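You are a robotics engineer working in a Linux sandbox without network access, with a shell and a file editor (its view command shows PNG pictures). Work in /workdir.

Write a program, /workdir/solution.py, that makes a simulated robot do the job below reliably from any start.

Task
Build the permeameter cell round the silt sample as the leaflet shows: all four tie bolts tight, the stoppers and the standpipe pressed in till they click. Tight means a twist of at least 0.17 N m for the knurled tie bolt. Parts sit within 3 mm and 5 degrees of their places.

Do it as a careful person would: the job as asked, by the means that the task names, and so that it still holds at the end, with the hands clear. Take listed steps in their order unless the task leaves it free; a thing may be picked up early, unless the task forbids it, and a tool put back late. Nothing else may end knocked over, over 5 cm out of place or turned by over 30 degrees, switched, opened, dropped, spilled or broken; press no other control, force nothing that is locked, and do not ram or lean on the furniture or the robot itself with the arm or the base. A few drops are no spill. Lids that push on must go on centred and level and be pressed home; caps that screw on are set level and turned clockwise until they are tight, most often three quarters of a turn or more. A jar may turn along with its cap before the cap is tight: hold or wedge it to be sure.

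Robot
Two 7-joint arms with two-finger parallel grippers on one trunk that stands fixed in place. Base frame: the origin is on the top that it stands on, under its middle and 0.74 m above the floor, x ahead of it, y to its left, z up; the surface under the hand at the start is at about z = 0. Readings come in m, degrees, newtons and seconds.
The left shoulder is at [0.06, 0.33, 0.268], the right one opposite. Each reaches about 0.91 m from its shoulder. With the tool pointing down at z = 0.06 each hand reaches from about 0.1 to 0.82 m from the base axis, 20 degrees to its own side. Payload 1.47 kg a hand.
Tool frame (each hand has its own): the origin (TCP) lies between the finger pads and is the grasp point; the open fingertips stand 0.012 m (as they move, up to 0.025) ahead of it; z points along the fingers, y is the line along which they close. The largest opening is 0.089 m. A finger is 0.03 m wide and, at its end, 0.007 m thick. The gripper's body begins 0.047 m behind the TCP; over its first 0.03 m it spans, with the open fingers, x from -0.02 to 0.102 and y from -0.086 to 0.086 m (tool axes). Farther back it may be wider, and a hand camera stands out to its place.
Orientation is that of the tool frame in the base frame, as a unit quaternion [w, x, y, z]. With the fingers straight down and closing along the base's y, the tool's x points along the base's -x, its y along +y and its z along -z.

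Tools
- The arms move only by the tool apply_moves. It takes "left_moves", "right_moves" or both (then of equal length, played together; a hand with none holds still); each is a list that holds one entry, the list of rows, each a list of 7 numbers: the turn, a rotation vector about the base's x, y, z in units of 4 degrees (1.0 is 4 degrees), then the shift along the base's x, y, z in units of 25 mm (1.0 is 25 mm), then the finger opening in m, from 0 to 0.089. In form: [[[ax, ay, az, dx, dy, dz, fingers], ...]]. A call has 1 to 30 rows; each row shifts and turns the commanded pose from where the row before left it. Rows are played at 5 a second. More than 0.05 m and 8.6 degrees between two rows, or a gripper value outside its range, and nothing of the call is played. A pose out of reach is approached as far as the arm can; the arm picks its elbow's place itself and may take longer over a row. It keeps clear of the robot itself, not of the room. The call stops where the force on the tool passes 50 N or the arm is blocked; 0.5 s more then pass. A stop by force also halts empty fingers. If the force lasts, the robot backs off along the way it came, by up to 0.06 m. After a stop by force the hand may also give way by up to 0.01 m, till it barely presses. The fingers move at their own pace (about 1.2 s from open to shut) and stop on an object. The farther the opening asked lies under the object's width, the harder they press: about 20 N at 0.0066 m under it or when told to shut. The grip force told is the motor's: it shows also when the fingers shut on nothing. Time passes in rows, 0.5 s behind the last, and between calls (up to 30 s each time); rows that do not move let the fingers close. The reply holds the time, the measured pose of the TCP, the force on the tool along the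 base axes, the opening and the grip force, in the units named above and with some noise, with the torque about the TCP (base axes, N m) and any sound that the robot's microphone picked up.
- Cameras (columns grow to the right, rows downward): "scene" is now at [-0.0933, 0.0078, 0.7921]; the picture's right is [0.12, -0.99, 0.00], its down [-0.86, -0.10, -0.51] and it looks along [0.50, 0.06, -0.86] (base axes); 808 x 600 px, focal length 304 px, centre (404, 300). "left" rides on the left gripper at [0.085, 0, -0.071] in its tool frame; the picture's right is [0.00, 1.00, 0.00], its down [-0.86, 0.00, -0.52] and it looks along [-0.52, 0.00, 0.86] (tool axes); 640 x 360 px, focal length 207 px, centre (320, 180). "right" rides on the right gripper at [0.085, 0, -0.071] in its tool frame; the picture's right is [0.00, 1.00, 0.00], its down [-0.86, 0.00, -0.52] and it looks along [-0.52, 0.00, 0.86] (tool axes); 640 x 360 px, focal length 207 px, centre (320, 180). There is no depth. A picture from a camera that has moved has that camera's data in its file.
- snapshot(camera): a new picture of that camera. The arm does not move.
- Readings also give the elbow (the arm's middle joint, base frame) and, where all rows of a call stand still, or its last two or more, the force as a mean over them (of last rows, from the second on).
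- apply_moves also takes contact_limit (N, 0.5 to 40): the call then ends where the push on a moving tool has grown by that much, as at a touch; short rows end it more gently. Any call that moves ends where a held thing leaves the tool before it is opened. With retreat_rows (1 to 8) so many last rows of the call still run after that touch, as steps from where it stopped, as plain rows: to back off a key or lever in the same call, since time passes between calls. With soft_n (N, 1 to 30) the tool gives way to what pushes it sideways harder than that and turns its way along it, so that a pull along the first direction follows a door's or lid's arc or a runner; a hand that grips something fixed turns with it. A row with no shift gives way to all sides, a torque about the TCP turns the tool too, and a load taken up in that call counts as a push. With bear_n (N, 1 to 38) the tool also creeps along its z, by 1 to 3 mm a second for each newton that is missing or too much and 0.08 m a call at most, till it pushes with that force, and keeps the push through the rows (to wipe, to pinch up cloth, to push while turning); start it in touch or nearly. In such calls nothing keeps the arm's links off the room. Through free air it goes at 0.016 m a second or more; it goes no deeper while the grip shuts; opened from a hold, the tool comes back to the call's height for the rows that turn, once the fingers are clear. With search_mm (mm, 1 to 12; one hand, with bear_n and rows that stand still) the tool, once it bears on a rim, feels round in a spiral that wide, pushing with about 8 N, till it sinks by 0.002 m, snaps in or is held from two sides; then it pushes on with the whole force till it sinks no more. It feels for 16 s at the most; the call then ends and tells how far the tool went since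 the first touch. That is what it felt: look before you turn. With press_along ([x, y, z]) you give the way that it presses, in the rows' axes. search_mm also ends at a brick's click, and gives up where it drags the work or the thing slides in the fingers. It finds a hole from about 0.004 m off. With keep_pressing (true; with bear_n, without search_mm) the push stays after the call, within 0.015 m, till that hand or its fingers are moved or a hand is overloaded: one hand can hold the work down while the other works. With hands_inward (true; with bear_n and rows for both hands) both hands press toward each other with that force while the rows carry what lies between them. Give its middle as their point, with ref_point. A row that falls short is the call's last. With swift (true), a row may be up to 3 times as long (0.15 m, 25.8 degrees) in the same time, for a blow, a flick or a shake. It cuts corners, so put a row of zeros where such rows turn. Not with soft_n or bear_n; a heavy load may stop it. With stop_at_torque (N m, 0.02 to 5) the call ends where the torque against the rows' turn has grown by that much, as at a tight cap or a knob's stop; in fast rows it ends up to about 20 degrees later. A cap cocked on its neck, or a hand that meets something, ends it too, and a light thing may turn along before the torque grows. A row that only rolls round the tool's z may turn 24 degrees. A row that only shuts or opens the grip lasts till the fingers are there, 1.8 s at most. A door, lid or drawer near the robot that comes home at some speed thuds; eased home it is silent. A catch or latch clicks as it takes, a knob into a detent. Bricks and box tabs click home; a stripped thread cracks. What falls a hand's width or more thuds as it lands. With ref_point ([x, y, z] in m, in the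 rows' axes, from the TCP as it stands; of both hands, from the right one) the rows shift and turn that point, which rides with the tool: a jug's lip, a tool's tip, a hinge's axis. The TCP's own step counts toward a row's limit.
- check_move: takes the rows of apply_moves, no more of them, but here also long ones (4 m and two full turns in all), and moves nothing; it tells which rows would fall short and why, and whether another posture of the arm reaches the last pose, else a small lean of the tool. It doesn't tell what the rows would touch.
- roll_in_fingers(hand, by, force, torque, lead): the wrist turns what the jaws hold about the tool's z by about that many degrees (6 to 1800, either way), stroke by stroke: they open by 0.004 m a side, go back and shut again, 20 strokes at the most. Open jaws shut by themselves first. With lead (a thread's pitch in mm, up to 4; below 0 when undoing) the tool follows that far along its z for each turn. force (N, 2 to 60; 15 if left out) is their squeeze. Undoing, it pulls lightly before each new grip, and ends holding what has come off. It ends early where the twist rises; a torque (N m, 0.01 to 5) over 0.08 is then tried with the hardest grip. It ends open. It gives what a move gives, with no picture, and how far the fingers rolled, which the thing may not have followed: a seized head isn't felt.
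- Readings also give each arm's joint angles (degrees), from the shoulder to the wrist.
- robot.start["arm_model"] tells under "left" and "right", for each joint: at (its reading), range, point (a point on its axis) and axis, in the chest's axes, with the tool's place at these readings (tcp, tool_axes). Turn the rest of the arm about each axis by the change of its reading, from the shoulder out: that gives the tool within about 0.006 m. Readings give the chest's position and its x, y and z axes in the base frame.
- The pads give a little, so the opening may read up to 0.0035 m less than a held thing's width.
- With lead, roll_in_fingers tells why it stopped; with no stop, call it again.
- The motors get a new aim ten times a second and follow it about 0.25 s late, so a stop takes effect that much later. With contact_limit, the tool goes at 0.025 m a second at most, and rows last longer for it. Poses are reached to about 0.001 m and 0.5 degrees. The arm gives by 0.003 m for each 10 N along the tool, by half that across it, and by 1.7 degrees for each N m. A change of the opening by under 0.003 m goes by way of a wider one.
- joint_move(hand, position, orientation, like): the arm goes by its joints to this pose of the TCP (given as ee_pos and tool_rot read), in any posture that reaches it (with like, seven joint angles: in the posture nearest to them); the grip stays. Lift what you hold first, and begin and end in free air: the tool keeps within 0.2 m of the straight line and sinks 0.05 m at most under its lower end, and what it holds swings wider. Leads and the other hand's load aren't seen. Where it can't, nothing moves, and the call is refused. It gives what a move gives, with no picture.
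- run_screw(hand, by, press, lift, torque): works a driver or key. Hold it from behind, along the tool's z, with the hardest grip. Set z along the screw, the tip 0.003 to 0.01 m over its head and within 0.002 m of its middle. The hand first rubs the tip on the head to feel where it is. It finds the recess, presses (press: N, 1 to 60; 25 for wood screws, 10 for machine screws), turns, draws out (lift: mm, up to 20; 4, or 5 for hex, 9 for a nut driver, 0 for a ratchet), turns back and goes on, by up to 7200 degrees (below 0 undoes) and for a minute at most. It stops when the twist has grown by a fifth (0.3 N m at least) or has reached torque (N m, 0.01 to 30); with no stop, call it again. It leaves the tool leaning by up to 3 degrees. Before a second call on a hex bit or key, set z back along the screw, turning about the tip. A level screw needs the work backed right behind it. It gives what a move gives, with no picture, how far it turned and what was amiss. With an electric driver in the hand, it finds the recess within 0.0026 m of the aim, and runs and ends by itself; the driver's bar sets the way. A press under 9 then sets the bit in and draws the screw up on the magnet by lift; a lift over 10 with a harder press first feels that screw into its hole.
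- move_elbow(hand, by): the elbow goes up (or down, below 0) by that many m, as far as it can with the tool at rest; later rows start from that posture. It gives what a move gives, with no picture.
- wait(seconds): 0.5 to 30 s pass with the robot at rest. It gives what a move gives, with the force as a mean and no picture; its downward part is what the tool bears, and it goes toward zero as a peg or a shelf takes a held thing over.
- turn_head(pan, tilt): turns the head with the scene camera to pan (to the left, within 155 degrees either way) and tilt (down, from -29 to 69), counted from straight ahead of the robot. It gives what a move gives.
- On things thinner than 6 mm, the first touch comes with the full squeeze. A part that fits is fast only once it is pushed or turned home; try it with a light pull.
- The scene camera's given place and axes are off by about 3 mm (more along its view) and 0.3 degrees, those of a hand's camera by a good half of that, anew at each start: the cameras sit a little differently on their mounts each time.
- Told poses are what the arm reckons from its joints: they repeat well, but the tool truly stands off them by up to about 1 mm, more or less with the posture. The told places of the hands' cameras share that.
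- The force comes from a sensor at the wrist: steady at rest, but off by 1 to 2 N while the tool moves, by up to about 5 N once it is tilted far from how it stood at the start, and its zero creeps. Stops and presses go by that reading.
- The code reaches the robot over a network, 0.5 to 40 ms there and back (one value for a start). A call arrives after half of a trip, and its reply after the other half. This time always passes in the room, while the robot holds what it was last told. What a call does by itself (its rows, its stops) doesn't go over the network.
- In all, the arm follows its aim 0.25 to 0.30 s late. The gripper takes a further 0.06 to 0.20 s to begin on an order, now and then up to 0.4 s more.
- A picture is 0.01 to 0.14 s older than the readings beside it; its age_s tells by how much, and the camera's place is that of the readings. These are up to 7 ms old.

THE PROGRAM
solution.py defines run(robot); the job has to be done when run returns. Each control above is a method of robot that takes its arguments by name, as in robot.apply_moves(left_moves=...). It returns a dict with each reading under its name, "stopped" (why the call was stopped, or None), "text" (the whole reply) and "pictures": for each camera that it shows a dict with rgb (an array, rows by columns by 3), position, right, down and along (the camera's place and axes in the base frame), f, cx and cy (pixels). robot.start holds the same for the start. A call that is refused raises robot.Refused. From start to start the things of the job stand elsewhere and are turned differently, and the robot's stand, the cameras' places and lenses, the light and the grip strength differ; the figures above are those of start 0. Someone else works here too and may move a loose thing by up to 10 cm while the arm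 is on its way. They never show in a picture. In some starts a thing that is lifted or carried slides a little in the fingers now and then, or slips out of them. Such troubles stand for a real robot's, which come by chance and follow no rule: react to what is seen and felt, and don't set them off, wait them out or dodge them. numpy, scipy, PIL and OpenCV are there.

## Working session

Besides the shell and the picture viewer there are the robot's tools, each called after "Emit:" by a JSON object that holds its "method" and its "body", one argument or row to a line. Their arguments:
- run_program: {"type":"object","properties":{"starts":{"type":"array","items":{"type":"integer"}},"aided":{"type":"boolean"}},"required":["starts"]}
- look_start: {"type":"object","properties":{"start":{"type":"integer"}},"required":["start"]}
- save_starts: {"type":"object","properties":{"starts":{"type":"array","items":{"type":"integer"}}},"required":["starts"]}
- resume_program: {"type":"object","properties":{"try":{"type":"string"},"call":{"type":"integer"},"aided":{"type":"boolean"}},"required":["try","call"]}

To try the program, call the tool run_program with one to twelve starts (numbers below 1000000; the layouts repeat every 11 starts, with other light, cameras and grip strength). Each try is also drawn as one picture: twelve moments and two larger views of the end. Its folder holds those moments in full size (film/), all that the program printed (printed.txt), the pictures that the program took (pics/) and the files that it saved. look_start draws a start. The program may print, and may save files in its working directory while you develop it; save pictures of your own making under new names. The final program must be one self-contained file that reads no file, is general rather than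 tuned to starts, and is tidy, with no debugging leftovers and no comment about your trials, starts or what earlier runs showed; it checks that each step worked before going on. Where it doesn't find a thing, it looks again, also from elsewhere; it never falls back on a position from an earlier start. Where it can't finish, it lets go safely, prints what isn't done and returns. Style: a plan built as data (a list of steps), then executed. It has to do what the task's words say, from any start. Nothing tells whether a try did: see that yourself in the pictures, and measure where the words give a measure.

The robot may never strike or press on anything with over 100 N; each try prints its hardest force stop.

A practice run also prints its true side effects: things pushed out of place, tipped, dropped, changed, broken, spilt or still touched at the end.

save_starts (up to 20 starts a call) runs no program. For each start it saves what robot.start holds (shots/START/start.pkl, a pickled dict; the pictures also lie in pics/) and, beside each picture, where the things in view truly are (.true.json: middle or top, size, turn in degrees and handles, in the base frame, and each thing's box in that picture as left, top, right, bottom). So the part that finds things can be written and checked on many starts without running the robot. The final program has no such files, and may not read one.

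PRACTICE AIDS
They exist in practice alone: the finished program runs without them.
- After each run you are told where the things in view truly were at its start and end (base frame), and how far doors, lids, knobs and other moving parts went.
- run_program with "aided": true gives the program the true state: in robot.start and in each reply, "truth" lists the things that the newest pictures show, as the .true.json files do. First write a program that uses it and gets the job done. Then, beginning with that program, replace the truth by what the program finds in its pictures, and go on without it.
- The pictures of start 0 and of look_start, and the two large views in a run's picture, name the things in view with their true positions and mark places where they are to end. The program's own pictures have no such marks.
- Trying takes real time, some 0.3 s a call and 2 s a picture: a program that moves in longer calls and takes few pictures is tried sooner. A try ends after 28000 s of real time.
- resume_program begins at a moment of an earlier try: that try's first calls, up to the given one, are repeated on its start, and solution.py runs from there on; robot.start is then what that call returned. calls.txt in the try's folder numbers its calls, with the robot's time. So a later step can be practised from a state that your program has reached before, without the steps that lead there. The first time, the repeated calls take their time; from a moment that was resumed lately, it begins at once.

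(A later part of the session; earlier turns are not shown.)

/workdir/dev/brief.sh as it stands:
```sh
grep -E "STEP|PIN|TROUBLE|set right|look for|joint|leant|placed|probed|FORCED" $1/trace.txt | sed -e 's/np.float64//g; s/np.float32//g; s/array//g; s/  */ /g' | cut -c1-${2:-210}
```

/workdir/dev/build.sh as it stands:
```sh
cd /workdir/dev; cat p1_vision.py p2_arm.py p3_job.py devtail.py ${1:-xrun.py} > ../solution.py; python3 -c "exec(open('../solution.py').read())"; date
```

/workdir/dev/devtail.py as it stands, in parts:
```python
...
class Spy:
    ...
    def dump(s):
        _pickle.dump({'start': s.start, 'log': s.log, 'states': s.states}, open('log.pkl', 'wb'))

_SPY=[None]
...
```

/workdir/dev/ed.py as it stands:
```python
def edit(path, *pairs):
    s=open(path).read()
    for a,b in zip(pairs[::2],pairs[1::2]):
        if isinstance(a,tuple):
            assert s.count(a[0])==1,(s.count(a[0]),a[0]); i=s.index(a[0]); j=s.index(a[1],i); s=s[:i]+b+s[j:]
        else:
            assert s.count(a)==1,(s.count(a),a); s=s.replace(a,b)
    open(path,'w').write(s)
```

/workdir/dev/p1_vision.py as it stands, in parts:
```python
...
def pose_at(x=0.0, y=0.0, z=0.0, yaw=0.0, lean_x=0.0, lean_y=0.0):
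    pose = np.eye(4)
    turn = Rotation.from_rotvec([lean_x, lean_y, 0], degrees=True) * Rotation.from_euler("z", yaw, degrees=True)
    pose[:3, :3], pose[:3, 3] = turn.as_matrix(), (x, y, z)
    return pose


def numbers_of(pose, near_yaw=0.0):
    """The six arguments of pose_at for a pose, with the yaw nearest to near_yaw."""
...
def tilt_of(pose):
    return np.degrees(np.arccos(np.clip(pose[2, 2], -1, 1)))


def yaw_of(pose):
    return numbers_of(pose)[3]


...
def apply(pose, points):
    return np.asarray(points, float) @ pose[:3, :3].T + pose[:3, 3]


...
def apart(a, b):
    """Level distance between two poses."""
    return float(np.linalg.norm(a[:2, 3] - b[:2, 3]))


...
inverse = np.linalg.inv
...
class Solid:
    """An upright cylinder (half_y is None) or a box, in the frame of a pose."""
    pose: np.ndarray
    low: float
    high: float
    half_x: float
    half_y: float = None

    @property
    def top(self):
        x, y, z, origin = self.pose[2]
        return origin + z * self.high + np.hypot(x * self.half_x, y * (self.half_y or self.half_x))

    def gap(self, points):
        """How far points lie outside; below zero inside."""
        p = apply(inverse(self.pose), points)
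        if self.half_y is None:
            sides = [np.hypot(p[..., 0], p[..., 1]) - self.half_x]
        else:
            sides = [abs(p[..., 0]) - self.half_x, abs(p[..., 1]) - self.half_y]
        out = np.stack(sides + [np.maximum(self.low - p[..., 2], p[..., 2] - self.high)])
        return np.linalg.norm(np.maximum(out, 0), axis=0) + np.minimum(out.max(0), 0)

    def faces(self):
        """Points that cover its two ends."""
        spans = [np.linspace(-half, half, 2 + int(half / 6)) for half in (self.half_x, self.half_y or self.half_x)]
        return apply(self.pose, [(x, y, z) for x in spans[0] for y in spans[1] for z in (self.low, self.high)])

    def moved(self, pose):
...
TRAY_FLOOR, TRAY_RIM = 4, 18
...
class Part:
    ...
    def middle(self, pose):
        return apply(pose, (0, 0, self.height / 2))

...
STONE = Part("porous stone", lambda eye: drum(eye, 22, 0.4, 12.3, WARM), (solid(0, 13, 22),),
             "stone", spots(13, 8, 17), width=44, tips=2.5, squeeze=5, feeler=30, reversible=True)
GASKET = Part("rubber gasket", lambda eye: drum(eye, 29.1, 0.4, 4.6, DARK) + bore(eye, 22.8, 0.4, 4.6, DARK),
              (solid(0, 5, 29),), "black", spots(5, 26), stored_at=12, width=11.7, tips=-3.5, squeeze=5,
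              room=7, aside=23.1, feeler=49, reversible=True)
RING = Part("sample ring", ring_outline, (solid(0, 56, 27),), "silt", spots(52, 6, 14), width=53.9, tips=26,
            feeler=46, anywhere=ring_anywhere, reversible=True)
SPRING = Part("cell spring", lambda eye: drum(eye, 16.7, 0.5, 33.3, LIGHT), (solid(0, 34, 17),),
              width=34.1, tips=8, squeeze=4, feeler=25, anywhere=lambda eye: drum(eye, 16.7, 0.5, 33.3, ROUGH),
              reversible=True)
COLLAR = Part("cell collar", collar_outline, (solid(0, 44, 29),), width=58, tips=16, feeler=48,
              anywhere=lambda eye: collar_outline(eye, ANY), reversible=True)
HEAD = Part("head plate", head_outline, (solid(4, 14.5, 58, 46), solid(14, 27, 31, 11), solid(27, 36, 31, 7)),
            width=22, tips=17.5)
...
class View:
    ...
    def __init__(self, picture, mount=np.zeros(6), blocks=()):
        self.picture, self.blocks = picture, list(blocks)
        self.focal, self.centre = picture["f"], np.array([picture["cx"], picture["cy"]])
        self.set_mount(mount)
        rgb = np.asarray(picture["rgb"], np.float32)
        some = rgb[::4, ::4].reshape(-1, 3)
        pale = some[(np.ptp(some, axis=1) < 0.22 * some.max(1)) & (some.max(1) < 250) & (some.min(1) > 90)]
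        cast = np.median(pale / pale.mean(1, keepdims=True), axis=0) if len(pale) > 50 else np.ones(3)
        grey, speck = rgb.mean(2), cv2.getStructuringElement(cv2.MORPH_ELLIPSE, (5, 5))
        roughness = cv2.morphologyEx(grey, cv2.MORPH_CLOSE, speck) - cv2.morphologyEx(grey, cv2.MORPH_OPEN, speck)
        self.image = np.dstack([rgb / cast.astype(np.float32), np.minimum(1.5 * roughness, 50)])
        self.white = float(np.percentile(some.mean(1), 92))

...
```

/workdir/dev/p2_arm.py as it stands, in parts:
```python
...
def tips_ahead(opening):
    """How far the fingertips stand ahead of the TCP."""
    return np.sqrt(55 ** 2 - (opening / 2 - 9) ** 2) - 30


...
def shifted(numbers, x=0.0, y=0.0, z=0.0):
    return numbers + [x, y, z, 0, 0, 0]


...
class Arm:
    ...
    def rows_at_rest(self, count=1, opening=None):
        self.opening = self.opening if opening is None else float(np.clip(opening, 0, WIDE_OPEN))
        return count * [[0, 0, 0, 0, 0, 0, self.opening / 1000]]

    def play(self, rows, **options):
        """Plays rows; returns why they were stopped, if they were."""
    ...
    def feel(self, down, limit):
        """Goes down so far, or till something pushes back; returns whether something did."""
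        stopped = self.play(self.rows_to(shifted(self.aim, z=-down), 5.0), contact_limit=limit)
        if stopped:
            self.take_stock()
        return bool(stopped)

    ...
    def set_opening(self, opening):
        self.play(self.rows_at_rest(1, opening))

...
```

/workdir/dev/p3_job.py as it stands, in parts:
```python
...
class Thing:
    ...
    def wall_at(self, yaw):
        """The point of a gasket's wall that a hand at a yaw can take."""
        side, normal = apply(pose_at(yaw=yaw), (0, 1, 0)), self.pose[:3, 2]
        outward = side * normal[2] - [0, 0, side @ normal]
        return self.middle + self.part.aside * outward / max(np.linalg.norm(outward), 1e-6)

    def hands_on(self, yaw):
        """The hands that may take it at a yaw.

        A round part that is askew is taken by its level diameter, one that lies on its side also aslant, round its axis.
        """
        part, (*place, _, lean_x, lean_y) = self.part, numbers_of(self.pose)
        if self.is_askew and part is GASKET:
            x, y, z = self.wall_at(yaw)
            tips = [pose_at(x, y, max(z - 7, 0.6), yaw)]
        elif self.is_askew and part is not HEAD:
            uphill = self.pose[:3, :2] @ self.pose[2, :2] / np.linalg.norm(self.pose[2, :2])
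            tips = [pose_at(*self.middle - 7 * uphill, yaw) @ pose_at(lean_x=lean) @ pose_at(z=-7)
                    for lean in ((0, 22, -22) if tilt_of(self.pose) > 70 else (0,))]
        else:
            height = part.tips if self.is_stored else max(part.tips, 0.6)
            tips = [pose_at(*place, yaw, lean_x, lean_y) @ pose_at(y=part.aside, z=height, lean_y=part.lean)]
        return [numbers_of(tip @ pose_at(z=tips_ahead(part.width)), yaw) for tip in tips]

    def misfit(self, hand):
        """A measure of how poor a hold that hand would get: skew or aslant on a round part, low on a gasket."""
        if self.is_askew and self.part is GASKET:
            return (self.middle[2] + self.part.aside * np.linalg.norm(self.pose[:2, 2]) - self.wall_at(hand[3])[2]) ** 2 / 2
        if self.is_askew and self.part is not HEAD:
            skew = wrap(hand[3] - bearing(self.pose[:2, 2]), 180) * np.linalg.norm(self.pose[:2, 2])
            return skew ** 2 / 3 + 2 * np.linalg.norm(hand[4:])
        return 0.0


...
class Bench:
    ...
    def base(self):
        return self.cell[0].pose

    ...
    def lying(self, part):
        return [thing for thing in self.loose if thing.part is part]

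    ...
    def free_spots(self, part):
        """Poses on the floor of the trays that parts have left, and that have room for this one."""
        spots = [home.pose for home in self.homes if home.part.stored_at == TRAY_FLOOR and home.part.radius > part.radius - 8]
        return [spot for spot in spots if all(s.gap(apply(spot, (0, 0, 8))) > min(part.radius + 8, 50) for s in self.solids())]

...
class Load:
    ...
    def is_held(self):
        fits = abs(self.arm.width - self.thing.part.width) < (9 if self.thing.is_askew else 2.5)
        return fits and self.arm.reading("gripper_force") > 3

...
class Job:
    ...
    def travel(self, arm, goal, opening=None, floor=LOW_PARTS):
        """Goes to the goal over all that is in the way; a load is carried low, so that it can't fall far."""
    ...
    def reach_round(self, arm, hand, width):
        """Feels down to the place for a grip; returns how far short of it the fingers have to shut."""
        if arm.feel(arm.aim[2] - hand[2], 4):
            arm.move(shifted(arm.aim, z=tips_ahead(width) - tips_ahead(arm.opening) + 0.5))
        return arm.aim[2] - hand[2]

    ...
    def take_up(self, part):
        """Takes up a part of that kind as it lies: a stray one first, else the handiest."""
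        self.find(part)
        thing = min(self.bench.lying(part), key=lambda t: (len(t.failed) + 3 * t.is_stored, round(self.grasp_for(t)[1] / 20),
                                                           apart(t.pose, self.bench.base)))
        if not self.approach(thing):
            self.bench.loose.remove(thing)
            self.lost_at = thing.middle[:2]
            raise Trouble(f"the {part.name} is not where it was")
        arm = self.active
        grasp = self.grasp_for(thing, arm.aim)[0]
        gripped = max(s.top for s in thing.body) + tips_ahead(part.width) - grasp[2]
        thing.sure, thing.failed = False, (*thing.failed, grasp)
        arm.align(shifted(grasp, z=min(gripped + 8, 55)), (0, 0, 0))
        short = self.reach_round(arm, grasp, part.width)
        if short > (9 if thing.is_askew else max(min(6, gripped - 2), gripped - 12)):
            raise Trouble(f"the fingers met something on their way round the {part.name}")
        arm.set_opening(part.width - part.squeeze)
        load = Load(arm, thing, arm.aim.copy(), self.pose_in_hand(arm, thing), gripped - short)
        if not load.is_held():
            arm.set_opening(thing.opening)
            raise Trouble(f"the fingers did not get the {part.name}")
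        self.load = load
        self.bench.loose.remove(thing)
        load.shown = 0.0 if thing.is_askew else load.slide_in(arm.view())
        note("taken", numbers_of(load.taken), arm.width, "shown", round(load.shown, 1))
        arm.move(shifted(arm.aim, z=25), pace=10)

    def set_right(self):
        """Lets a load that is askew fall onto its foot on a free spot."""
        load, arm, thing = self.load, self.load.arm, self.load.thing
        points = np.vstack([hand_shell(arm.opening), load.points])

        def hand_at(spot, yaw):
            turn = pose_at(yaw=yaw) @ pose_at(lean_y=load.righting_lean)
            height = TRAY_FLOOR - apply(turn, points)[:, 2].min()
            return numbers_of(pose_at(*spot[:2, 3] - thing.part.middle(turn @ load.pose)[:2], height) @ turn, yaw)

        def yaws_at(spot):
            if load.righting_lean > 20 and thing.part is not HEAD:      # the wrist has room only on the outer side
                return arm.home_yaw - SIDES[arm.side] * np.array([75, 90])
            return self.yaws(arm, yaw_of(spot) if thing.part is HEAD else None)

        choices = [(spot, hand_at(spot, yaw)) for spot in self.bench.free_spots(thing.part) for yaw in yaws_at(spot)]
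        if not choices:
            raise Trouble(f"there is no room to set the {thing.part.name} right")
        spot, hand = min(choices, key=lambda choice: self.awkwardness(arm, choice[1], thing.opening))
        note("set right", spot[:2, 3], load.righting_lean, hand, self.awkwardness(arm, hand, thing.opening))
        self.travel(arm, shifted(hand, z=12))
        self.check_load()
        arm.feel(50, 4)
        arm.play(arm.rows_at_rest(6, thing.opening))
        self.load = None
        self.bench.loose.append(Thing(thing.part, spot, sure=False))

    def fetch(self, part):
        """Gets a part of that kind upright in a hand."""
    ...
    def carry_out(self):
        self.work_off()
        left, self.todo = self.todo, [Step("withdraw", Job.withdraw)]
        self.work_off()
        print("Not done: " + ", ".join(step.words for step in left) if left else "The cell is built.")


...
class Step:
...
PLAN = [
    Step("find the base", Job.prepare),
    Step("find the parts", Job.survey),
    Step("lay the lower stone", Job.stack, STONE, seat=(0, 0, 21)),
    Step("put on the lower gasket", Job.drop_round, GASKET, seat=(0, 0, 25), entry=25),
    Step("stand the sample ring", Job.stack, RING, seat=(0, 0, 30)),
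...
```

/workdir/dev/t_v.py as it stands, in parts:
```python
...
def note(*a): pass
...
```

```bash
cd /workdir/runs; for r in 032_start3018 032_start3025 032_start3021 032_start3022; do echo == $r; grep -E -A14 "# levelled" $r/trace.txt | grep -E "levelled|contact_limit': 4|taken|TROUBLE" | sed 's/np.float32//g; s/array//g; s/np.float64//g; s/.contact_limit.: 4//; s/stopped in row.*//' | cut -c1-120 | awk '/levelled/{k=$NF+0>8} k' | head -42; done
```

```text
== 032_start3018
   # levelled [(0.697272), (0.76288694)] 4 [ 499.36 -158.16   18.38] 18.594954422728946
67 t148 r apply 7 {} [499.8, -153.3, 33.6, 270.2, -0.2, 0.3] F [-0.5, -0.2, 1.6] Tz 0.01 w 62.0 g 0.7 
   # TROUBLE the fingers met something on their way round the porous stone
   # levelled [(0.6862512), (0.7499755)] 4 [ 499.11 -158.31   18.33] 17.748359871750306
79 t178 r apply 6 {} [499.5, -152.3, 33.8, 90.0, 0.0, 0.2] F [-0.3, 0.0, 1.2] Tz -0.01 w 62.0 g 0.1 
   # TROUBLE the fingers met something on their way round the porous stone
   # levelled [(0.6785379), (0.74822515)] 4 [ 499.38 -158.27   18.38] 17.28790049056528
93 t202 r apply 6 {} [499.4, -153.6, 26.1, 187.5, 0.2, 0.0] F [0.3, -0.4, 0.5] Tz 0.0 w 61.5 g 0.1 
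   # taken [  1.73   6.99 -21.96  51.37  16.94  -2.08] 45.199999999999996 shown 0.0
97 t210 r apply 10 {} [588.6, -238.9, 31.8, 187.3, 0.0, -0.0] F [0.0, -0.7, 0.9] Tz 0.01 w 45.2 g 16.3 
   # levelled [(0.62662816), (0.8411667)] 12 [ 464.66 -149.14   21.4 ] 13.514553797288203
165 t346 r apply 6 {} [486.7, -149.1, 31.9, 269.8, 0.0, 0.2] F [0.0, -0.6, 0.1] Tz 0.01 w 24.8 g 0.1 
   # taken [ -0.42 -22.88 -16.02  30.99 -11.25   7.23] 12.0 shown 0.0
169 t354 r apply 10 {} [591.3, -265.8, 29.2, 187.9, 0.1, -0.1] F [0.1, -0.8, 0.8] Tz 0.01 w 12.0 g 16.3 
   # levelled [(0.16640103), (0.7495187)] 0 [ 405.87 -171.36   38.9 ] 80.67170915496298
236 t479 r apply 11 {} [403.2, -197.7, 42.6, 262.3, -0.2, 0.1] F [0.2, -0.4, 0.0] Tz 0.02 w 71.2 g 0.0 
   # taken [  28.64    1.48  -12.97 -177.29    3.45  -80.59] 52.699999999999996 shown 0.0
   # TROUBLE the right hand did not arrive (
   # levelled [(0.1269029), (0.7477761)] 0 [ 463.25 -234.5    30.92] 89.77203056350601
257 t540 r apply 11 {} [478.6, -210.5, 44.5, 247.6, 8.4, 20.4] F [0.0, 0.1, 1.0] Tz 0.0 w 71.5 g 0.1 
   # TROUBLE the fingers met something on their way round the sample ring
   # levelled [(0.14407016), (0.76735735)] 0 [ 463.3  -234.53   31.02] 89.68334912118911
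271 t574 r apply 11 {} [478.4, -210.0, 43.3, 67.4, 8.5, 20.2] F [-0.8, -0.2, 1.1] Tz -0.01 w 71.5 g 0.0 
   # TROUBLE the fingers met something on their way round the sample ring
   # levelled [(0.1407318), (0.7599621)] 0 [ 463.51 -234.5    31.08] 89.84138253991945
283 t598 r apply 10 {} [473.7, -208.8, 38.8, 247.7, -0.1, 0.3] F [-0.1, -0.5, -0.1] Tz 0.01 w 71.5 g 0.2 
   # taken [-28.26  -0.77  -8.02   1.31  -1.93  89.91] 53.5 shown 0.0
287 t608 r apply 10 {} [586.6, -250.0, 43.8, 254.9, 63.2, -17.2] F [0.1, -0.5, -4.5] Tz 0.05 w 53.5 g 27.7 the right upp
   # levelled [(0.8061843), (0.7215535)] 4 [ 584.64 -261.46   59.72] 12.18725674729823
302 t638 r apply 8 {} [583.9, -259.5, 51.0, 187.5, 0.1, 0.0] F [-0.3, -0.6, -0.4] Tz 0.02 w 66.0 g 0.1 
   # taken [ -0.    -0.   -47.   -96.42   0.    -0.01] 53.5 shown 0.1
   # levelled [(0.66110563), (0.80122566)] 4 [ 474.91 -182.7    22.41] 17.483231722383834
357 t746 r apply 6 {} [475.5, -186.9, 30.3, 142.4, 0.0, -0.0] F [0.2, -0.4, 0.3] Tz 0.03 w 61.5 g 0.2 
   # taken [  6.22  -2.95 -24.07 156.14 -12.9  -11.55] 45.199999999999996 shown 0.0
361 t754 r apply 10 {} [434.6, -249.4, 34.0, 187.1, -0.1, -0.1] F [0.0, -0.6, -0.5] Tz 0.01 w 44.7 g 16.2 
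   # levelled [(0.36414757), (0.7632184)] 12 [ 413.98 -137.27   32.24] 13.855973925829625
419 t871 r apply 4 {} [436.2, -131.1, 53.1, 285.2, 0.0, -0.2] F [0.0, -0.6, -0.6] Tz 0.01 w 24.5 g 0.1 
   # taken [ -0.37 -21.71 -25.52 -46.15  13.09   4.53] 16.8 shown 0.0
   # TROUBLE the right hand did not arrive (
   # levelled [(0.42340866), (0.67854285)] 12 [ 405.42 -131.12   32.91] 14.896752623244508
448 t942 r apply 5 {} [426.7, -139.8, 51.9, 247.4, 0.1, -0.1] F [-0.3, -0.6, -0.3] Tz 0.02 w 24.5 g 0.0 
   # taken [ -0.93 -20.02 -23.73  -8.58   9.31  11.63] 17.3 shown 0.0
== 032_start3025
   # levelled [(0.4511958), (0.89872265)] 12 [ 502.54 -165.66   20.96] 40.34378297703388
97 t209 r apply 5 {} [486.0, -154.2, 57.6, 60.0, 0.0, -0.0] F [0.0, -0.8, 0.2] Tz -0.01 w 24.9 g 0.0 
   # TROUBLE the fingers met something on their way round the rubber gasket
   # levelled [(0.42388788), (0.88028175)] 12 [ 503.67 -165.26   20.94] 40.098078810759326
109 t236 r apply 5 {} [487.1, -153.7, 51.2, 59.7, -0.3, -0.0] F [1.3, -1.0, 0.4] Tz -0.02 w 24.4 g 0.0 
   # TROUBLE the fingers did not get the rubber gasket
   # levelled [(0.41761398), (0.88481086)] 12 [ 505.45 -165.06   21.3 ] 40.305736471145806
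125 t263 r apply 7 {} [526.2, -154.8, 50.4, 292.7, -0.2, -0.3] F [0.1, -0.4, 0.1] Tz -0.02 w 25.3 g 0.1 
   # TROUBLE the fingers met something on their way round the rubber gasket
   # levelled [(0.64763516), (0.7120325)] 4 [ 515.36 -192.62   18.57] 17.497777429401186
207 t393 r apply 6 {} [517.8, -197.3, 32.1, 104.7, 0.1, 0.1] F [-0.4, -0.6, 1.2] Tz -0.02 w 61.6 g 0.4 
   # taken [   8.76    1.53  -29.76 -165.06    2.18  -17.14] 43.6 shown 0.0
212 t403 r apply 10 {} [440.3, -276.9, 32.4, 187.6, 0.0, -0.2] F [0.1, -0.5, -0.1] Tz -0.01 w 43.6 g 12.2 
   # levelled [(0.44524655), (0.8859975)] 12 [ 507.74 -163.84   21.67] 41.231418197985654
264 t486 r apply 5 {} [490.1, -152.5, 50.8, 59.7, -0.2, 0.0] F [-0.1, -0.9, 1.2] Tz -0.01 w 24.9 g 0.2 
   # taken [   1.57  -18.07  -33.48 -131.98   29.96  -28.56] 7.7 shown 0.0
   # TROUBLE the right hand did not arrive (
   # levelled [(0.4280348), (0.71945983)] 12 [ 516.1  -159.45   20.58] 36.934392542274544
291 t563 r apply 5 {} [497.4, -149.7, 51.8, 67.7, -0.0, -0.2] F [0.3, -0.5, 0.9] Tz 0.0 w 24.4 g 0.1 
   # TROUBLE the fingers did not get the rubber gasket
   # levelled [(0.4813666), (0.91076833)] 12 [ 518.61 -168.61   18.09] 30.53649349887958
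305 t588 r apply 7 {} [541.2, -164.3, 46.8, 277.4, 0.2, 0.0] F [-0.3, -1.3, 0.9] Tz 0.02 w 25.3 g 0.3 
   # TROUBLE the fingers met something on their way round the rubber gasket
   # levelled [(0.4647441), (0.8946827)] 12 [ 518.72 -168.45   18.15] 30.5376879194323
317 t614 r apply 7 {} [541.5, -164.1, 46.8, 277.5, -0.3, 0.2] F [-0.2, -1.5, 1.3] Tz 0.01 w 25.3 g 0.0 
   # TROUBLE the fingers met something on their way round the rubber gasket
   # levelled [(0.48498765), (0.87953204)] 12 [ 518.79 -168.61   18.38] 30.593186192504987
331 t646 r apply 5 {} [498.9, -159.2, 46.8, 67.4, 0.0, -0.0] F [-0.3, -0.9, 0.8] Tz 0.02 w 25.3 g 0.0 
   # taken [   1.04  -21.18  -33.66 -139.57   19.3   -23.88] 9.700000000000001 shown 0.0
336 t657 r apply 10 {} [438.3, -300.2, 36.9, 187.5, 0.2, -0.2] F [-0.2, -1.2, 1.4] Tz 0.02 w 7.9 g 3.3 
== 032_start3021
   # levelled [(0.50041115), (0.68876916)] 4 [486.7  -97.88  21.77] 36.11033688060163
70 t152 r apply 8 {} [488.0, -98.6, 29.7, 165.1, 0.1, 0.1] F [-0.4, 0.2, 0.0] Tz -0.01 w 62.4 g 0.1 
   # taken [   9.05   -0.72  -18.54 -168.13   -2.29  -35.99] 43.5 shown 0.0
74 t160 r apply 10 {} [594.8, -282.8, 32.8, 187.7, 0.1, 0.1] F [0.0, -0.3, -0.3] Tz -0.02 w 43.5 g 13.6 
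   # levelled [(0.4952836), (0.82567596)] 12 [ 453.79 -111.63   21.16] 41.15405909770868
144 t292 r apply 5 {} [436.5, -101.1, 50.9, 59.7, -0.1, 0.1] F [-0.4, 0.0, 0.3] Tz 0.0 w 25.3 g 0.0 
   # taken [   1.36  -16.92  -33.51 -129.77   35.32  -21.13] 17.6 shown 0.0
   # TROUBLE the right hand did not arrive (
   # levelled [(0.5309217), (0.798028)] 12 [ 456.52 -109.44   21.31] 40.7147408174883
171 t363 r apply 5 {} [438.1, -101.0, 52.3, 67.8, 0.0, -0.3] F [0.2, 0.3, -0.3] Tz -0.01 w 24.3 g 0.0 
   # taken [  -0.4   -18.47  -34.15 -104.63   38.31  -13.44] 17.9 shown 0.0
   # TROUBLE the right hand did not arrive (
   # levelled [(0.53165215), (0.80724686)] 12 [ 457.86 -110.09   20.89] 39.86463590661848
229 t486 r apply 5 {} [439.8, -104.1, 58.2, 75.0, 0.2, -0.0] F [-0.8, 0.0, 0.3] Tz 0.0 w 24.3 g 0.5 
   # taken [  -0.51  -15.73  -42.04 -110.78   37.95  -13.12] 10.200000000000001 shown 0.0
   # TROUBLE the right hand did not arrive (
   # levelled [(0.123998605), (0.68760204)] 12 [ 564.84 -306.62   31.59] 89.72979521623037
255 t556 r apply 5 {} [563.2, -303.9, 72.8, 90.2, -0.0, 0.2] F [0.1, 0.5, 3.6] Tz -0.01 w 25.0 g 0.1 
   # TROUBLE the fingers did not get the rubber gasket
   # levelled [(0.13198783), (0.69352555)] 12 [ 573.85 -305.36   31.29] 89.76477901437168
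272 t584 r apply 5 {} [574.5, -302.7, 72.1, 285.1, -0.1, -0.1] F [-1.2, -0.3, 6.7] Tz 0.02 w 25.3 g 1.3 
   # TROUBLE the fingers did not get the rubber gasket
   # levelled [(0.14589132), (0.66676027)] 12 [ 573.91 -305.4    31.12] 89.81957965544296
286 t616 r apply 5 {} [573.4, -303.1, 73.5, 89.7, -0.2, 0.1] F [0.8, -0.2, 1.8] Tz -0.01 w 25.3 g 0.0 
   # TROUBLE the fingers did not get the rubber gasket
   # levelled [(0.1345485), (0.6651807)] 12 [ 583.21 -304.46   31.34] 89.66265276315949
413 t803 r apply 5 {} [583.5, -301.0, 73.6, 285.0, 0.2, 0.0] F [0.2, 0.0, 0.3] Tz 0.0 w 24.3 g 0.7 
   # TROUBLE the fingers did not get the rubber gasket
   # levelled [(0.13736859), (0.66563517)] 12 [ 590.87 -298.8    30.6 ] 89.12981459762337
426 t831 r apply 5 {} [590.7, -301.3, 71.5, 187.7, 0.1, 0.0] F [-0.3, 0.2, -0.4] Tz 0.01 w 25.0 g 0.1 
   # TROUBLE the fingers did not get the rubber gasket
   # levelled [(0.11735195), (0.6444303)] 12 [ 592.95 -303.46   31.16] 89.83998203449086
440 t859 r apply 5 {} [592.2, -300.6, 73.5, 90.0, 0.0, -0.0] F [-1.4, 0.6, 5.0] Tz 0.0 w 25.3 g 0.0 
   # TROUBLE the fingers did not get the rubber gasket
   # levelled [(0.14052784), (0.6335359)] 12 [ 601.92 -302.31   31.54] 89.7813532467759
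453 t883 r apply 5 {} [602.8, -299.0, 73.5, 285.0, -0.2, -0.0] F [-2.2, -0.2, 6.6] Tz 0.02 w 24.3 g 0.6 
   # TROUBLE the fingers did not get the rubber gasket
   # levelled [(0.1512794), (0.6155943)] 12 [ 602.24 -302.4    31.32] 89.69392253258853
468 t914 r apply 12 {} [603.0, -299.9, 77.5, 142.6, -0.1, 0.0] F [-0.5, 0.2, 1.1] Tz 0.03 w 25.3 g 1.0 
   # TROUBLE the fingers met something on their way round the rubber gasket
   # levelled [(0.1531321), (0.54864746)] 12 [ 601.95 -297.19   31.1 ] 89.69887749700949
480 t936 r apply 5 {} [600.9, -299.9, 71.9, 232.6, 0.0, -0.0] F [-0.8, -0.1, 2.7] Tz 0.0 w 25.3 g 0.7 
== 032_start3022
   # levelled [(0.31262895), (0.72798514)] 4 [ 431.82 -125.8    80.93] 17.193970683970157
154 t278 r apply 11 {} [432.5, -124.2, 67.7, 247.5, -0.2, 0.0] F [0.8, -0.2, 0.1] Tz 0.0 w 71.6 g 0.0 
   # taken [-15.12  -0.32 -40.01  -7.16  -0.36  17.44] 53.3 shown 0.0
158 t285 r apply 10 {} [422.1, -304.3, 48.7, 187.6, 0.1, 0.1] F [0.8, -0.2, -4.6] Tz -0.01 w 52.7 g 17.1 
   # levelled [(0.48159862), (0.84972143)] 12 [ 457.85 -152.68   29.58] 17.81304643954316
242 t428 r apply 5 {} [480.8, -155.4, 58.2, 262.6, 0.0, 0.2] F [-0.4, 0.0, 1.5] Tz 0.01 w 24.8 g 0.4 
   # TROUBLE the fingers met something on their way round the rubber gasket
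   # levelled [(0.48111224), (0.84607434)] 12 [ 457.99 -152.4    29.58] 16.875613237446846
255 t458 r apply 5 {} [437.4, -140.4, 58.0, 59.7, -0.3, -0.0] F [0.6, 0.6, 0.2] Tz 0.0 w 24.8 g 0.1 
   # TROUBLE the fingers met something on their way round the rubber gasket
   # levelled [(0.48888156), (0.84044576)] 12 [ 457.78 -152.54   29.53] 17.90114355625756
267 t480 r apply 5 {} [481.0, -154.7, 58.2, 262.6, 0.0, 0.2] F [0.4, 0.5, 0.0] Tz 0.0 w 24.8 g 0.0 
   # TROUBLE the fingers met something on their way round the rubber gasket
   # levelled [(0.49137092), (0.8483579)] 12 [ 457.97 -152.81   29.61] 17.768154169581667
282 t512 r apply 5 {} [437.8, -140.7, 58.3, 59.8, -0.2, 0.0] F [0.5, 0.7, 0.3] Tz 0.0 w 24.8 g 0.1 
   # TROUBLE the fingers met something on their way round the rubber gasket
   # levelled [(0.47297302), (0.840792)] 12 [ 457.91 -152.58   29.67] 17.74156675340453
295 t536 r apply 7 {} [455.4, -174.4, 45.9, 172.4, 0.0, 0.1] F [0.5, -0.7, 1.2] Tz -0.02 w 24.5 g 0.1 
   # TROUBLE the fingers did not get the rubber gasket
   # levelled [(0.51781636), (0.88984543)] 12 [ 456.69 -167.39   25.18] 28.44225499874049
310 t562 r apply 5 {} [474.9, -156.0, 50.1, 299.9, -0.1, 0.1] F [0.6, 0.1, -0.5] Tz 0.0 w 24.5 g 0.0 
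   # taken [ -2.83 -21.2  -29.14 -48.25  21.42  18.81] 13.299999999999999 shown 0.0
314 t572 r apply 10 {} [429.5, -326.6, 56.0, 187.7, -0.0, 0.1] F [0.9, 0.0, -0.4] Tz 0.0 w 9.3 g 16.8 
   # levelled [(0.226156), (0.71506387)] 0 [ 315.71 -124.01   16.18] 89.67057267796217
392 t723 r apply 9 {} [327.4, -109.7, 32.7, 210.0, -19.0, -10.8] F [0.4, 0.4, -0.8] Tz -0.04 w 52.4 g 0.1 
   # TROUBLE the fingers met something on their way round the cell spring
   # levelled [(0.21311796), (0.7099199)] 0 [ 315.67 -123.95   16.04] 89.18725743335207
404 t748 r apply 8 {} [330.0, -115.7, 26.6, 225.0, -0.1, -0.0] F [0.6, 0.6, -0.2] Tz 0.0 w 52.4 g 0.0 
   # taken [-16.66   5.28 -10.94 -16.51  25.2   85.57] 32.9 shown 0.0
408 t757 r apply 10 {} [426.6, -416.4, 29.4, 254.8, 62.8, -17.0] F [0.5, 1.0, -0.3] Tz 0.02 w 32.5 g 5.5 
   # levelled [(0.1399933), (0.6023644)] 0 [ 308.49 -193.09   27.01] 89.91748622524095
467 t870 r apply 11 {} [316.9, -171.5, 33.0, 270.2, -0.2, 22.0] F [1.9, 1.0, 1.6] Tz 0.05 w 75.6 g 0.6 
   # taken [-21.97  -0.23  -6.38  14.67  11.55  92.14] 56.7 shown 0.0
471 t879 r apply 10 {} [430.7, -310.0, 38.6, 255.2, 54.3, -14.4] F [0.4, 0.9, -1.1] Tz 0.02 w 56.7 g 14.7 
```

```bash
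cd /workdir/dev; cp p3_job.py p3_v32.py; cp p1_vision.py p1_v32.py; python3 - <<'E'
from ed import edit
edit('p3_job.py',
('''    @property
    def opening(self):
        """How far the fingers open round it."""''', '''    def hands_on(self, yaw):'''),
'''    @property
    def width(self):
        """Its width between the fingers; a gasket that is askew is taken across, not by its wall."""
        return 2 * self.part.radius if self.is_askew and self.part is GASKET else self.part.width

    @property
    def opening(self):
        """How far the fingers open round it."""
        if self.is_askew:
            return self.width + (9 if len(self.failed) % 2 else 18)
        return self.width + (self.part.room if self.is_plain else 7)

''',
'''        if self.is_askew and part is GASKET:
            x, y, z = self.wall_at(yaw)
            tips = [pose_at(x, y, max(z - 7, 0.6), yaw)]
        elif self.is_askew and part is not HEAD:
''','''        if self.is_askew and part is not HEAD:
''',
"            tips = [pose_at(*self.middle - 7 * uphill, yaw) @ pose_at(lean_x=lean) @ pose_at(z=-7)\n",
"            x, y, z = self.middle - 7 * uphill\n            tips = [pose_at(x, y, max(z, 7.6), yaw) @ pose_at(lean_x=lean) @ pose_at(z=-7)\n",
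"tip @ pose_at(z=tips_ahead(part.width)), yaw)", "tip @ pose_at(z=tips_ahead(self.width)), yaw)",
'''        """A measure of how poor a hold that hand would get: skew or aslant on a round part, low on a gasket."""
        if self.is_askew and self.part is GASKET:
            return (self.middle[2] + self.part.aside * np.linalg.norm(self.pose[:2, 2]) - self.wall_at(hand[3])[2]) ** 2 / 2
''','''        """A measure of how poor a hold that hand would get: skew or aslant on a round part."""
''',
"fits = abs(self.arm.width - self.thing.part.width) < (9 if","fits = abs(self.arm.width - self.thing.width) < (9 if",
"+ tips_ahead(part.width) - grasp[2]\n        thing.sure, thing.failed = False, (*thing.failed, grasp)\n",
"+ tips_ahead(thing.width) - grasp[2]\n        thing.sure, thing.failed = False, (*thing.failed, grasp)\n",
"short = self.reach_round(arm, grasp, part.width)\n        if short > (9 if","short = self.reach_round(arm, grasp, thing.width)\n        if short > (15 if",
"arm.set_opening(part.width - part.squeeze)\n        load","arm.set_opening(thing.width - part.squeeze)\n        load",
"arm.play(arm.rows_at_rest(6, thing.opening))","arm.play(arm.rows_at_rest(6, thing.width + 18))",
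)
E
cat > x13.py <<'E'

import builtins
def print(*a): note('PRINT',*a)
class Tester(Job):
    def wanted(self):
        return Counter(s.part for s in self.todo if s.part and s in PLAN and s is not self.bench.cell[-1].step)
    def check_stack(self,step): pass
    def recover(self,step):
        self.count+=1; Job.recover(self,step)
    def take_up(self,part):
        try: Job.take_up(self,part)
        finally:
            t=[t for t in self.bench.lying(part) if t.failed]+([self.load.thing] if self.load else [])
            if t and self.tilt is None: self.tilt=(round(tilt_of(t[0].pose)),round(t[0].middle[2]))
    def drop(self,step):
        self.fetch(step.part); arm=self.active; r=self.rng; part=step.part
        sign=np.sign(-self.bench.base[1,0]); out=r.uniform(-0.4,0.9)*part.radius
        p=(sign*(75+out),r.uniform(-60,60),0) if r.random()<0.7 else (sign*r.uniform(20,75),r.choice([-1,1])*(58+out),0)
        p=apply(self.bench.base,p); yaw=arm.home_yaw+r.uniform(-60,60)
        hand=numbers_of(pose_at(p[0],p[1],r.uniform(50,65),yaw+yaw_of(self.load.pose))@inverse(self.load.pose),yaw)
        self.travel(arm,hand); arm.set_opening(part.width+14); note('FORCED DROP',part.name,p)
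        self.load=None; self.lost_at=p[:2]; self.count=0; self.tilt=None
    def get(self,step):
        self.fetch(step.part); self.out.append(f'{step.part.name.split()[-1]}{self.tilt}:{self.count}'); note('GOT',self.out[-1]); self.put_down()
    def put_down(self):
        arm,load=self.active,self.load; part=load.thing.part
        spot=min(self.bench.free_spots(part),key=lambda s:apart(s,load.thing.pose)); yaw=arm.home_yaw
        pose=pose_at(*spot[:2,3],TRAY_FLOOR,yaw+yaw_of(load.pose)); hand=numbers_of(pose@inverse(load.pose),yaw)
        self.travel(arm,shifted(hand,z=25)); arm.feel(27,3); arm.set_opening(part.width+part.room); self.load=None
        self.bench.loose.append(Thing(part,pose_at(*pose[:3,3]),sure=part is not GASKET))
def run(robot):
    spy=_SPY[0]=Spy(robot); job=Tester(spy); job.out=[]; job.count=0; job.tilt=0
    r=job.rng=np.random.default_rng(int(np.asarray(robot.start['pictures']['scene']['rgb']).sum())%2**31)
    parts=[[GASKET,SPRING,STONE,RING,COLLAR][k] for k in r.choice(5,7,p=[.6,.2,.08,.06,.06])]
    extra=[s for p in parts for s in (Step('drop',Tester.drop,p),Step('get '+p.name,Tester.get,p))]
    job.todo[3:3]=extra+[Step('stop',lambda j,st: j.todo.__setitem__(slice(1,None),[]))]
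    try: job.carry_out()
    finally: spy.dump(); builtins.print(' '.join(job.out),len(job.out),'of',len(parts),parts[len(job.out)].name if len(job.out)<len(parts) else '',job.tilt)
E
sh build.sh x13.py
```

```text
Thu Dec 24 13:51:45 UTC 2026
```

Emit:
{"method": "run_program", "body": {
  "starts": [3030,3029,3032,3036],
  "aided": true
}}

```text
start 3030: the program crashed; ended at 0 s after 0 calls; force stops 0; side effects: none; picture: runs/033_start3030/film.png
truly, at the start (base frame, m): permeameter base middle [0.473, 0.179, 0.017], turned 102.0 degrees; porous stone middle [0.577, -0.027, 0.011], turned 91.0 degrees; rubber gasket middle [0.499, -0.028, 0.015], turned 91.0 degrees; sample ring middle [0.417, -0.029, 0.032], turned 91.0 degrees; porous stone middle [0.578, -0.131, 0.011], turned 91.0 degrees; rubber gasket middle [0.5, -0.132, 0.015], turned 91.0 degrees; cell spring middle [0.418, -0.133, 0.021], turned 91.0 degrees; cell collar middle [0.339, -0.082, 0.026], turned 91.0 degrees; cell head plate middle [0.567, 0.419, 0.023], turned 91.0 degrees; bolt bush middle [0.478, 0.336, 0.013], turned 91.0 degrees; bolt bush middle [0.477, 0.39, 0.013], turned 91.0 degrees; bolt bush middle [0.476, 0.444, 0.013], turned 91.0 degrees; bolt bush middle [0.475, 0.498, 0.013], turned 91.0 degrees; knurled tie bolt middle [0.344, 0.334, 0.078], turned 91.0 degrees; knurled tie bolt middle [0.343, 0.388, 0.078], turned 91.0 degrees; knurled tie bolt middle [0.342, 0.442, 0.078], turned 91.0 degrees
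truly, at the end (base frame, m): permeameter base middle [0.473, 0.179, 0.017], turned 102.0 degrees; porous stone middle [0.577, -0.027, 0.011], turned 91.0 degrees; rubber gasket middle [0.499, -0.028, 0.015], turned 91.0 degrees; sample ring middle [0.417, -0.029, 0.032], turned 91.0 degrees; porous stone middle [0.578, -0.131, 0.011], turned 91.0 degrees; rubber gasket middle [0.5, -0.132, 0.015], turned 91.0 degrees; cell spring middle [0.418, -0.133, 0.021], turned 91.0 degrees; cell collar middle [0.339, -0.082, 0.026], turned 91.0 degrees; cell head plate middle [0.567, 0.419, 0.023], turned 91.0 degrees; bolt bush middle [0.478, 0.336, 0.013], turned 91.0 degrees; bolt bush middle [0.477, 0.39, 0.013], turned 91.0 degrees; bolt bush middle [0.476, 0.444, 0.013], turned 91.0 degrees; bolt bush middle [0.475, 0.498, 0.013], turned 91.0 degrees; knurled tie bolt middle [0.344, 0.334, 0.078], turned 91.0 degrees; knurled tie bolt middle [0.343, 0.388, 0.078], turned 91.0 degrees; knurled tie bolt middle [0.342, 0.442, 0.078], turned 91.0 degrees
 0 of 7 rubber gasket 0
Traceback (most recent call last):
  File "solution.py", line 1913, in run
    try: job.carry_out()
         ~~~~~~~~~~~~~^^
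  File "solution.py", line 1799, in carry_out
    self.work_off()
    ~~~~~~~~~~~~~^^
  File "solution.py", line 1789, in work_off
    note("STEP", step.words)
    ~~~~^^^^^^^^^^^^^^^^^^^^
  File "solution.py", line 1876, in note
    if _SPY[0]: _SPY[0].note('   #', *a)
                ~~~~~~~~~~~~^^^^^^^^^^^^
  File "solution.py", line 1855, in note
    print(*a, file=s.f); s.f.flush()
    ~~~~~^^^^^^^^^^^^^^
TypeError: print() got an unexpected keyword argument 'file'

start 3029: the program crashed; ended at 0 s after 0 calls; force stops 0; side effects: none; picture: runs/033_start3029/film.png
truly, at the start (base frame, m): permeameter base middle [0.405, -0.064, 0.017], turned 85.0 degrees; porous stone middle [0.588, -0.244, 0.011], turned 91.0 degrees; rubber gasket middle [0.51, -0.246, 0.015], turned 91.0 degrees; sample ring middle [0.428, -0.248, 0.032], turned 91.0 degrees; porous stone middle [0.591, -0.348, 0.011], turned 91.0 degrees; rubber gasket middle [0.513, -0.35, 0.015], turned 91.0 degrees; cell spring middle [0.431, -0.352, 0.021], turned 91.0 degrees; cell collar middle [0.352, -0.302, 0.026], turned 91.0 degrees; cell head plate middle [0.585, 0.193, 0.023], turned 90.0 degrees; bolt bush middle [0.495, 0.112, 0.013], turned 90.0 degrees; bolt bush middle [0.495, 0.166, 0.013], turned 90.0 degrees; bolt bush middle [0.494, 0.22, 0.013], turned 90.0 degrees; bolt bush middle [0.494, 0.274, 0.013], turned 90.0 degrees; knurled tie bolt middle [0.361, 0.111, 0.078], turned 90.0 degrees; knurled tie bolt middle [0.361, 0.165, 0.078], turned 90.0 degrees; knurled tie bolt middle [0.36, 0.219, 0.078], turned 90.0 degrees
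truly, at the end (base frame, m): permeameter base middle [0.405, -0.064, 0.017], turned 85.0 degrees; porous stone middle [0.588, -0.244, 0.011], turned 91.0 degrees; rubber gasket middle [0.51, -0.246, 0.015], turned 91.0 degrees; sample ring middle [0.428, -0.248, 0.032], turned 91.0 degrees; porous stone middle [0.591, -0.348, 0.011], turned 91.0 degrees; rubber gasket middle [0.513, -0.35, 0.015], turned 91.0 degrees; cell spring middle [0.431, -0.352, 0.021], turned 91.0 degrees; cell collar middle [0.352, -0.302, 0.026], turned 91.0 degrees; cell head plate middle [0.585, 0.193, 0.023], turned 90.0 degrees; bolt bush middle [0.495, 0.112, 0.013], turned 90.0 degrees; bolt bush middle [0.495, 0.166, 0.013], turned 90.0 degrees; bolt bush middle [0.494, 0.22, 0.013], turned 90.0 degrees; bolt bush middle [0.494, 0.274, 0.013], turned 90.0 degrees; knurled tie bolt middle [0.361, 0.111, 0.078], turned 90.0 degrees; knurled tie bolt middle [0.361, 0.165, 0.078], turned 90.0 degrees; knurled tie bolt middle [0.36, 0.219, 0.078], turned 90.0 degrees
 0 of 7 rubber gasket 0
Traceback (most recent call last):
  File "solution.py", line 1913, in run
    try: job.carry_out()
         ~~~~~~~~~~~~~^^
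  File "solution.py", line 1799, in carry_out
    self.work_off()
    ~~~~~~~~~~~~~^^
  File "solution.py", line 1789, in work_off
    note("STEP", step.words)
    ~~~~^^^^^^^^^^^^^^^^^^^^
  File "solution.py", line 1876, in note
    if _SPY[0]: _SPY[0].note('   #', *a)
                ~~~~~~~~~~~~^^^^^^^^^^^^
  File "solution.py", line 1855, in note
    print(*a, file=s.f); s.f.flush()
    ~~~~~^^^^^^^^^^^^^^
TypeError: print() got an unexpected keyword argument 'file'

start 3032: the program crashed; ended at 0 s after 0 calls; force stops 0; side effects: none; picture: runs/033_start3032/film.png
truly, at the start (base frame, m): permeameter base middle [0.428, -0.027, 0.017], turned 72.0 degrees; porous stone middle [0.588, -0.284, 0.011], turned 86.0 degrees; rubber gasket middle [0.51, -0.278, 0.015], turned 86.0 degrees; sample ring middle [0.428, -0.273, 0.032], turned 86.0 degrees; porous stone middle [0.581, -0.387, 0.011], turned 86.0 degrees; rubber gasket middle [0.503, -0.382, 0.015], turned 86.0 degrees; cell spring middle [0.421, -0.376, 0.021], turned 86.0 degrees; cell collar middle [0.347, -0.319, 0.026], turned 86.0 degrees; cell head plate middle [0.571, 0.245, 0.023], turned 86.0 degrees; bolt bush middle [0.475, 0.171, 0.013], turned 86.0 degrees; bolt bush middle [0.479, 0.225, 0.013], turned 86.0 degrees; bolt bush middle [0.483, 0.278, 0.013], turned 86.0 degrees; bolt bush middle [0.487, 0.332, 0.013], turned 86.0 degrees; knurled tie bolt middle [0.341, 0.181, 0.078], turned 86.0 degrees; knurled tie bolt middle [0.345, 0.235, 0.078], turned 86.0 degrees; knurled tie bolt middle [0.35, 0.289, 0.078], turned 86.0 degrees
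truly, at the end (base frame, m): permeameter base middle [0.428, -0.027, 0.017], turned 72.0 degrees; porous stone middle [0.588, -0.284, 0.011], turned 86.0 degrees; rubber gasket middle [0.51, -0.278, 0.015], turned 86.0 degrees; sample ring middle [0.428, -0.273, 0.032], turned 86.0 degrees; porous stone middle [0.581, -0.387, 0.011], turned 86.0 degrees; rubber gasket middle [0.503, -0.382, 0.015], turned 86.0 degrees; cell spring middle [0.421, -0.376, 0.021], turned 86.0 degrees; cell collar middle [0.347, -0.319, 0.026], turned 86.0 degrees; cell head plate middle [0.571, 0.245, 0.023], turned 86.0 degrees; bolt bush middle [0.475, 0.171, 0.013], turned 86.0 degrees; bolt bush middle [0.479, 0.225, 0.013], turned 86.0 degrees; bolt bush middle [0.483, 0.278, 0.013], turned 86.0 degrees; bolt bush middle [0.487, 0.332, 0.013], turned 86.0 degrees; knurled tie bolt middle [0.341, 0.181, 0.078], turned 86.0 degrees; knurled tie bolt middle [0.345, 0.235, 0.078], turned 86.0 degrees; knurled tie bolt middle [0.35, 0.289, 0.078], turned 86.0 degrees
 0 of 7 cell spring 0
Traceback (most recent call last):
  File "solution.py", line 1913, in run
    try: job.carry_out()
         ~~~~~~~~~~~~~^^
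  File "solution.py", line 1799, in carry_out
    self.work_off()
    ~~~~~~~~~~~~~^^
  File "solution.py", line 1789, in work_off
    note("STEP", step.words)
    ~~~~^^^^^^^^^^^^^^^^^^^^
  File "solution.py", line 1876, in note
    if _SPY[0]: _SPY[0].note('   #', *a)
                ~~~~~~~~~~~~^^^^^^^^^^^^
  File "solution.py", line 1855, in note
    print(*a, file=s.f); s.f.flush()
    ~~~~~^^^^^^^^^^^^^^
TypeError: print() got an unexpected keyword argument 'file'

start 3036: the program crashed; ended at 0 s after 0 calls; force stops 0; side effects: none; picture: runs/033_start3036/film.png
truly, at the start (base frame, m): permeameter base middle [0.477, -0.078, 0.017], turned 107.0 degrees; porous stone middle [0.592, -0.291, 0.011], turned 85.0 degrees; rubber gasket middle [0.514, -0.285, 0.015], turned 85.0 degrees; sample ring middle [0.433, -0.278, 0.032], turned 85.0 degrees; porous stone middle [0.584, -0.395, 0.011], turned 85.0 degrees; rubber gasket middle [0.506, -0.389, 0.015], turned 85.0 degrees; cell spring middle [0.424, -0.382, 0.021], turned 85.0 degrees; cell collar middle [0.351, -0.324, 0.026], turned 85.0 degrees; cell head plate middle [0.583, 0.177, 0.023], turned 90.0 degrees; bolt bush middle [0.493, 0.096, 0.013], turned 90.0 degrees; bolt bush middle [0.493, 0.15, 0.013], turned 90.0 degrees; bolt bush middle [0.493, 0.204, 0.013], turned 90.0 degrees; bolt bush middle [0.493, 0.258, 0.013], turned 90.0 degrees; knurled tie bolt middle [0.359, 0.097, 0.078], turned 90.0 degrees; knurled tie bolt middle [0.359, 0.151, 0.078], turned 90.0 degrees; knurled tie bolt middle [0.359, 0.205, 0.078], turned 90.0 degrees
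truly, at the end (base frame, m): permeameter base middle [0.477, -0.078, 0.017], turned 107.0 degrees; porous stone middle [0.592, -0.291, 0.011], turned 85.0 degrees; rubber gasket middle [0.514, -0.285, 0.015], turned 85.0 degrees; sample ring middle [0.433, -0.278, 0.032], turned 85.0 degrees; porous stone middle [0.584, -0.395, 0.011], turned 85.0 degrees; rubber gasket middle [0.506, -0.389, 0.015], turned 85.0 degrees; cell spring middle [0.424, -0.382, 0.021], turned 85.0 degrees; cell collar middle [0.351, -0.324, 0.026], turned 85.0 degrees; cell head plate middle [0.583, 0.177, 0.023], turned 90.0 degrees; bolt bush middle [0.493, 0.096, 0.013], turned 90.0 degrees; bolt bush middle [0.493, 0.15, 0.013], turned 90.0 degrees; bolt bush middle [0.493, 0.204, 0.013], turned 90.0 degrees; bolt bush middle [0.493, 0.258, 0.013], turned 90.0 degrees; knurled tie bolt middle [0.359, 0.097, 0.078], turned 90.0 degrees; knurled tie bolt middle [0.359, 0.151, 0.078], turned 90.0 degrees; knurled tie bolt middle [0.359, 0.205, 0.078], turned 90.0 degrees
 0 of 7 rubber gasket 0
Traceback (most recent call last):
  File "solution.py", line 1913, in run
    try: job.carry_out()
         ~~~~~~~~~~~~~^^
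  File "solution.py", line 1799, in carry_out
    self.work_off()
    ~~~~~~~~~~~~~^^
  File "solution.py", line 1789, in work_off
    note("STEP", step.words)
    ~~~~^^^^^^^^^^^^^^^^^^^^
  File "solution.py", line 1876, in note
    if _SPY[0]: _SPY[0].note('   #', *a)
                ~~~~~~~~~~~~^^^^^^^^^^^^
  File "solution.py", line 1855, in note
    print(*a, file=s.f); s.f.flush()
    ~~~~~^^^^^^^^^^^^^^
TypeError: print() got an unexpected keyword argument 'file'
```

```bash
cd /workdir/dev; sed -i "s/^def print(\*a): note('PRINT',\*a)/def print(*a,**k): builtins.print(*a,**k) if k else None/" x13.py; sh build.sh x13.py
```

```text
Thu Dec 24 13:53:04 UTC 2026
```

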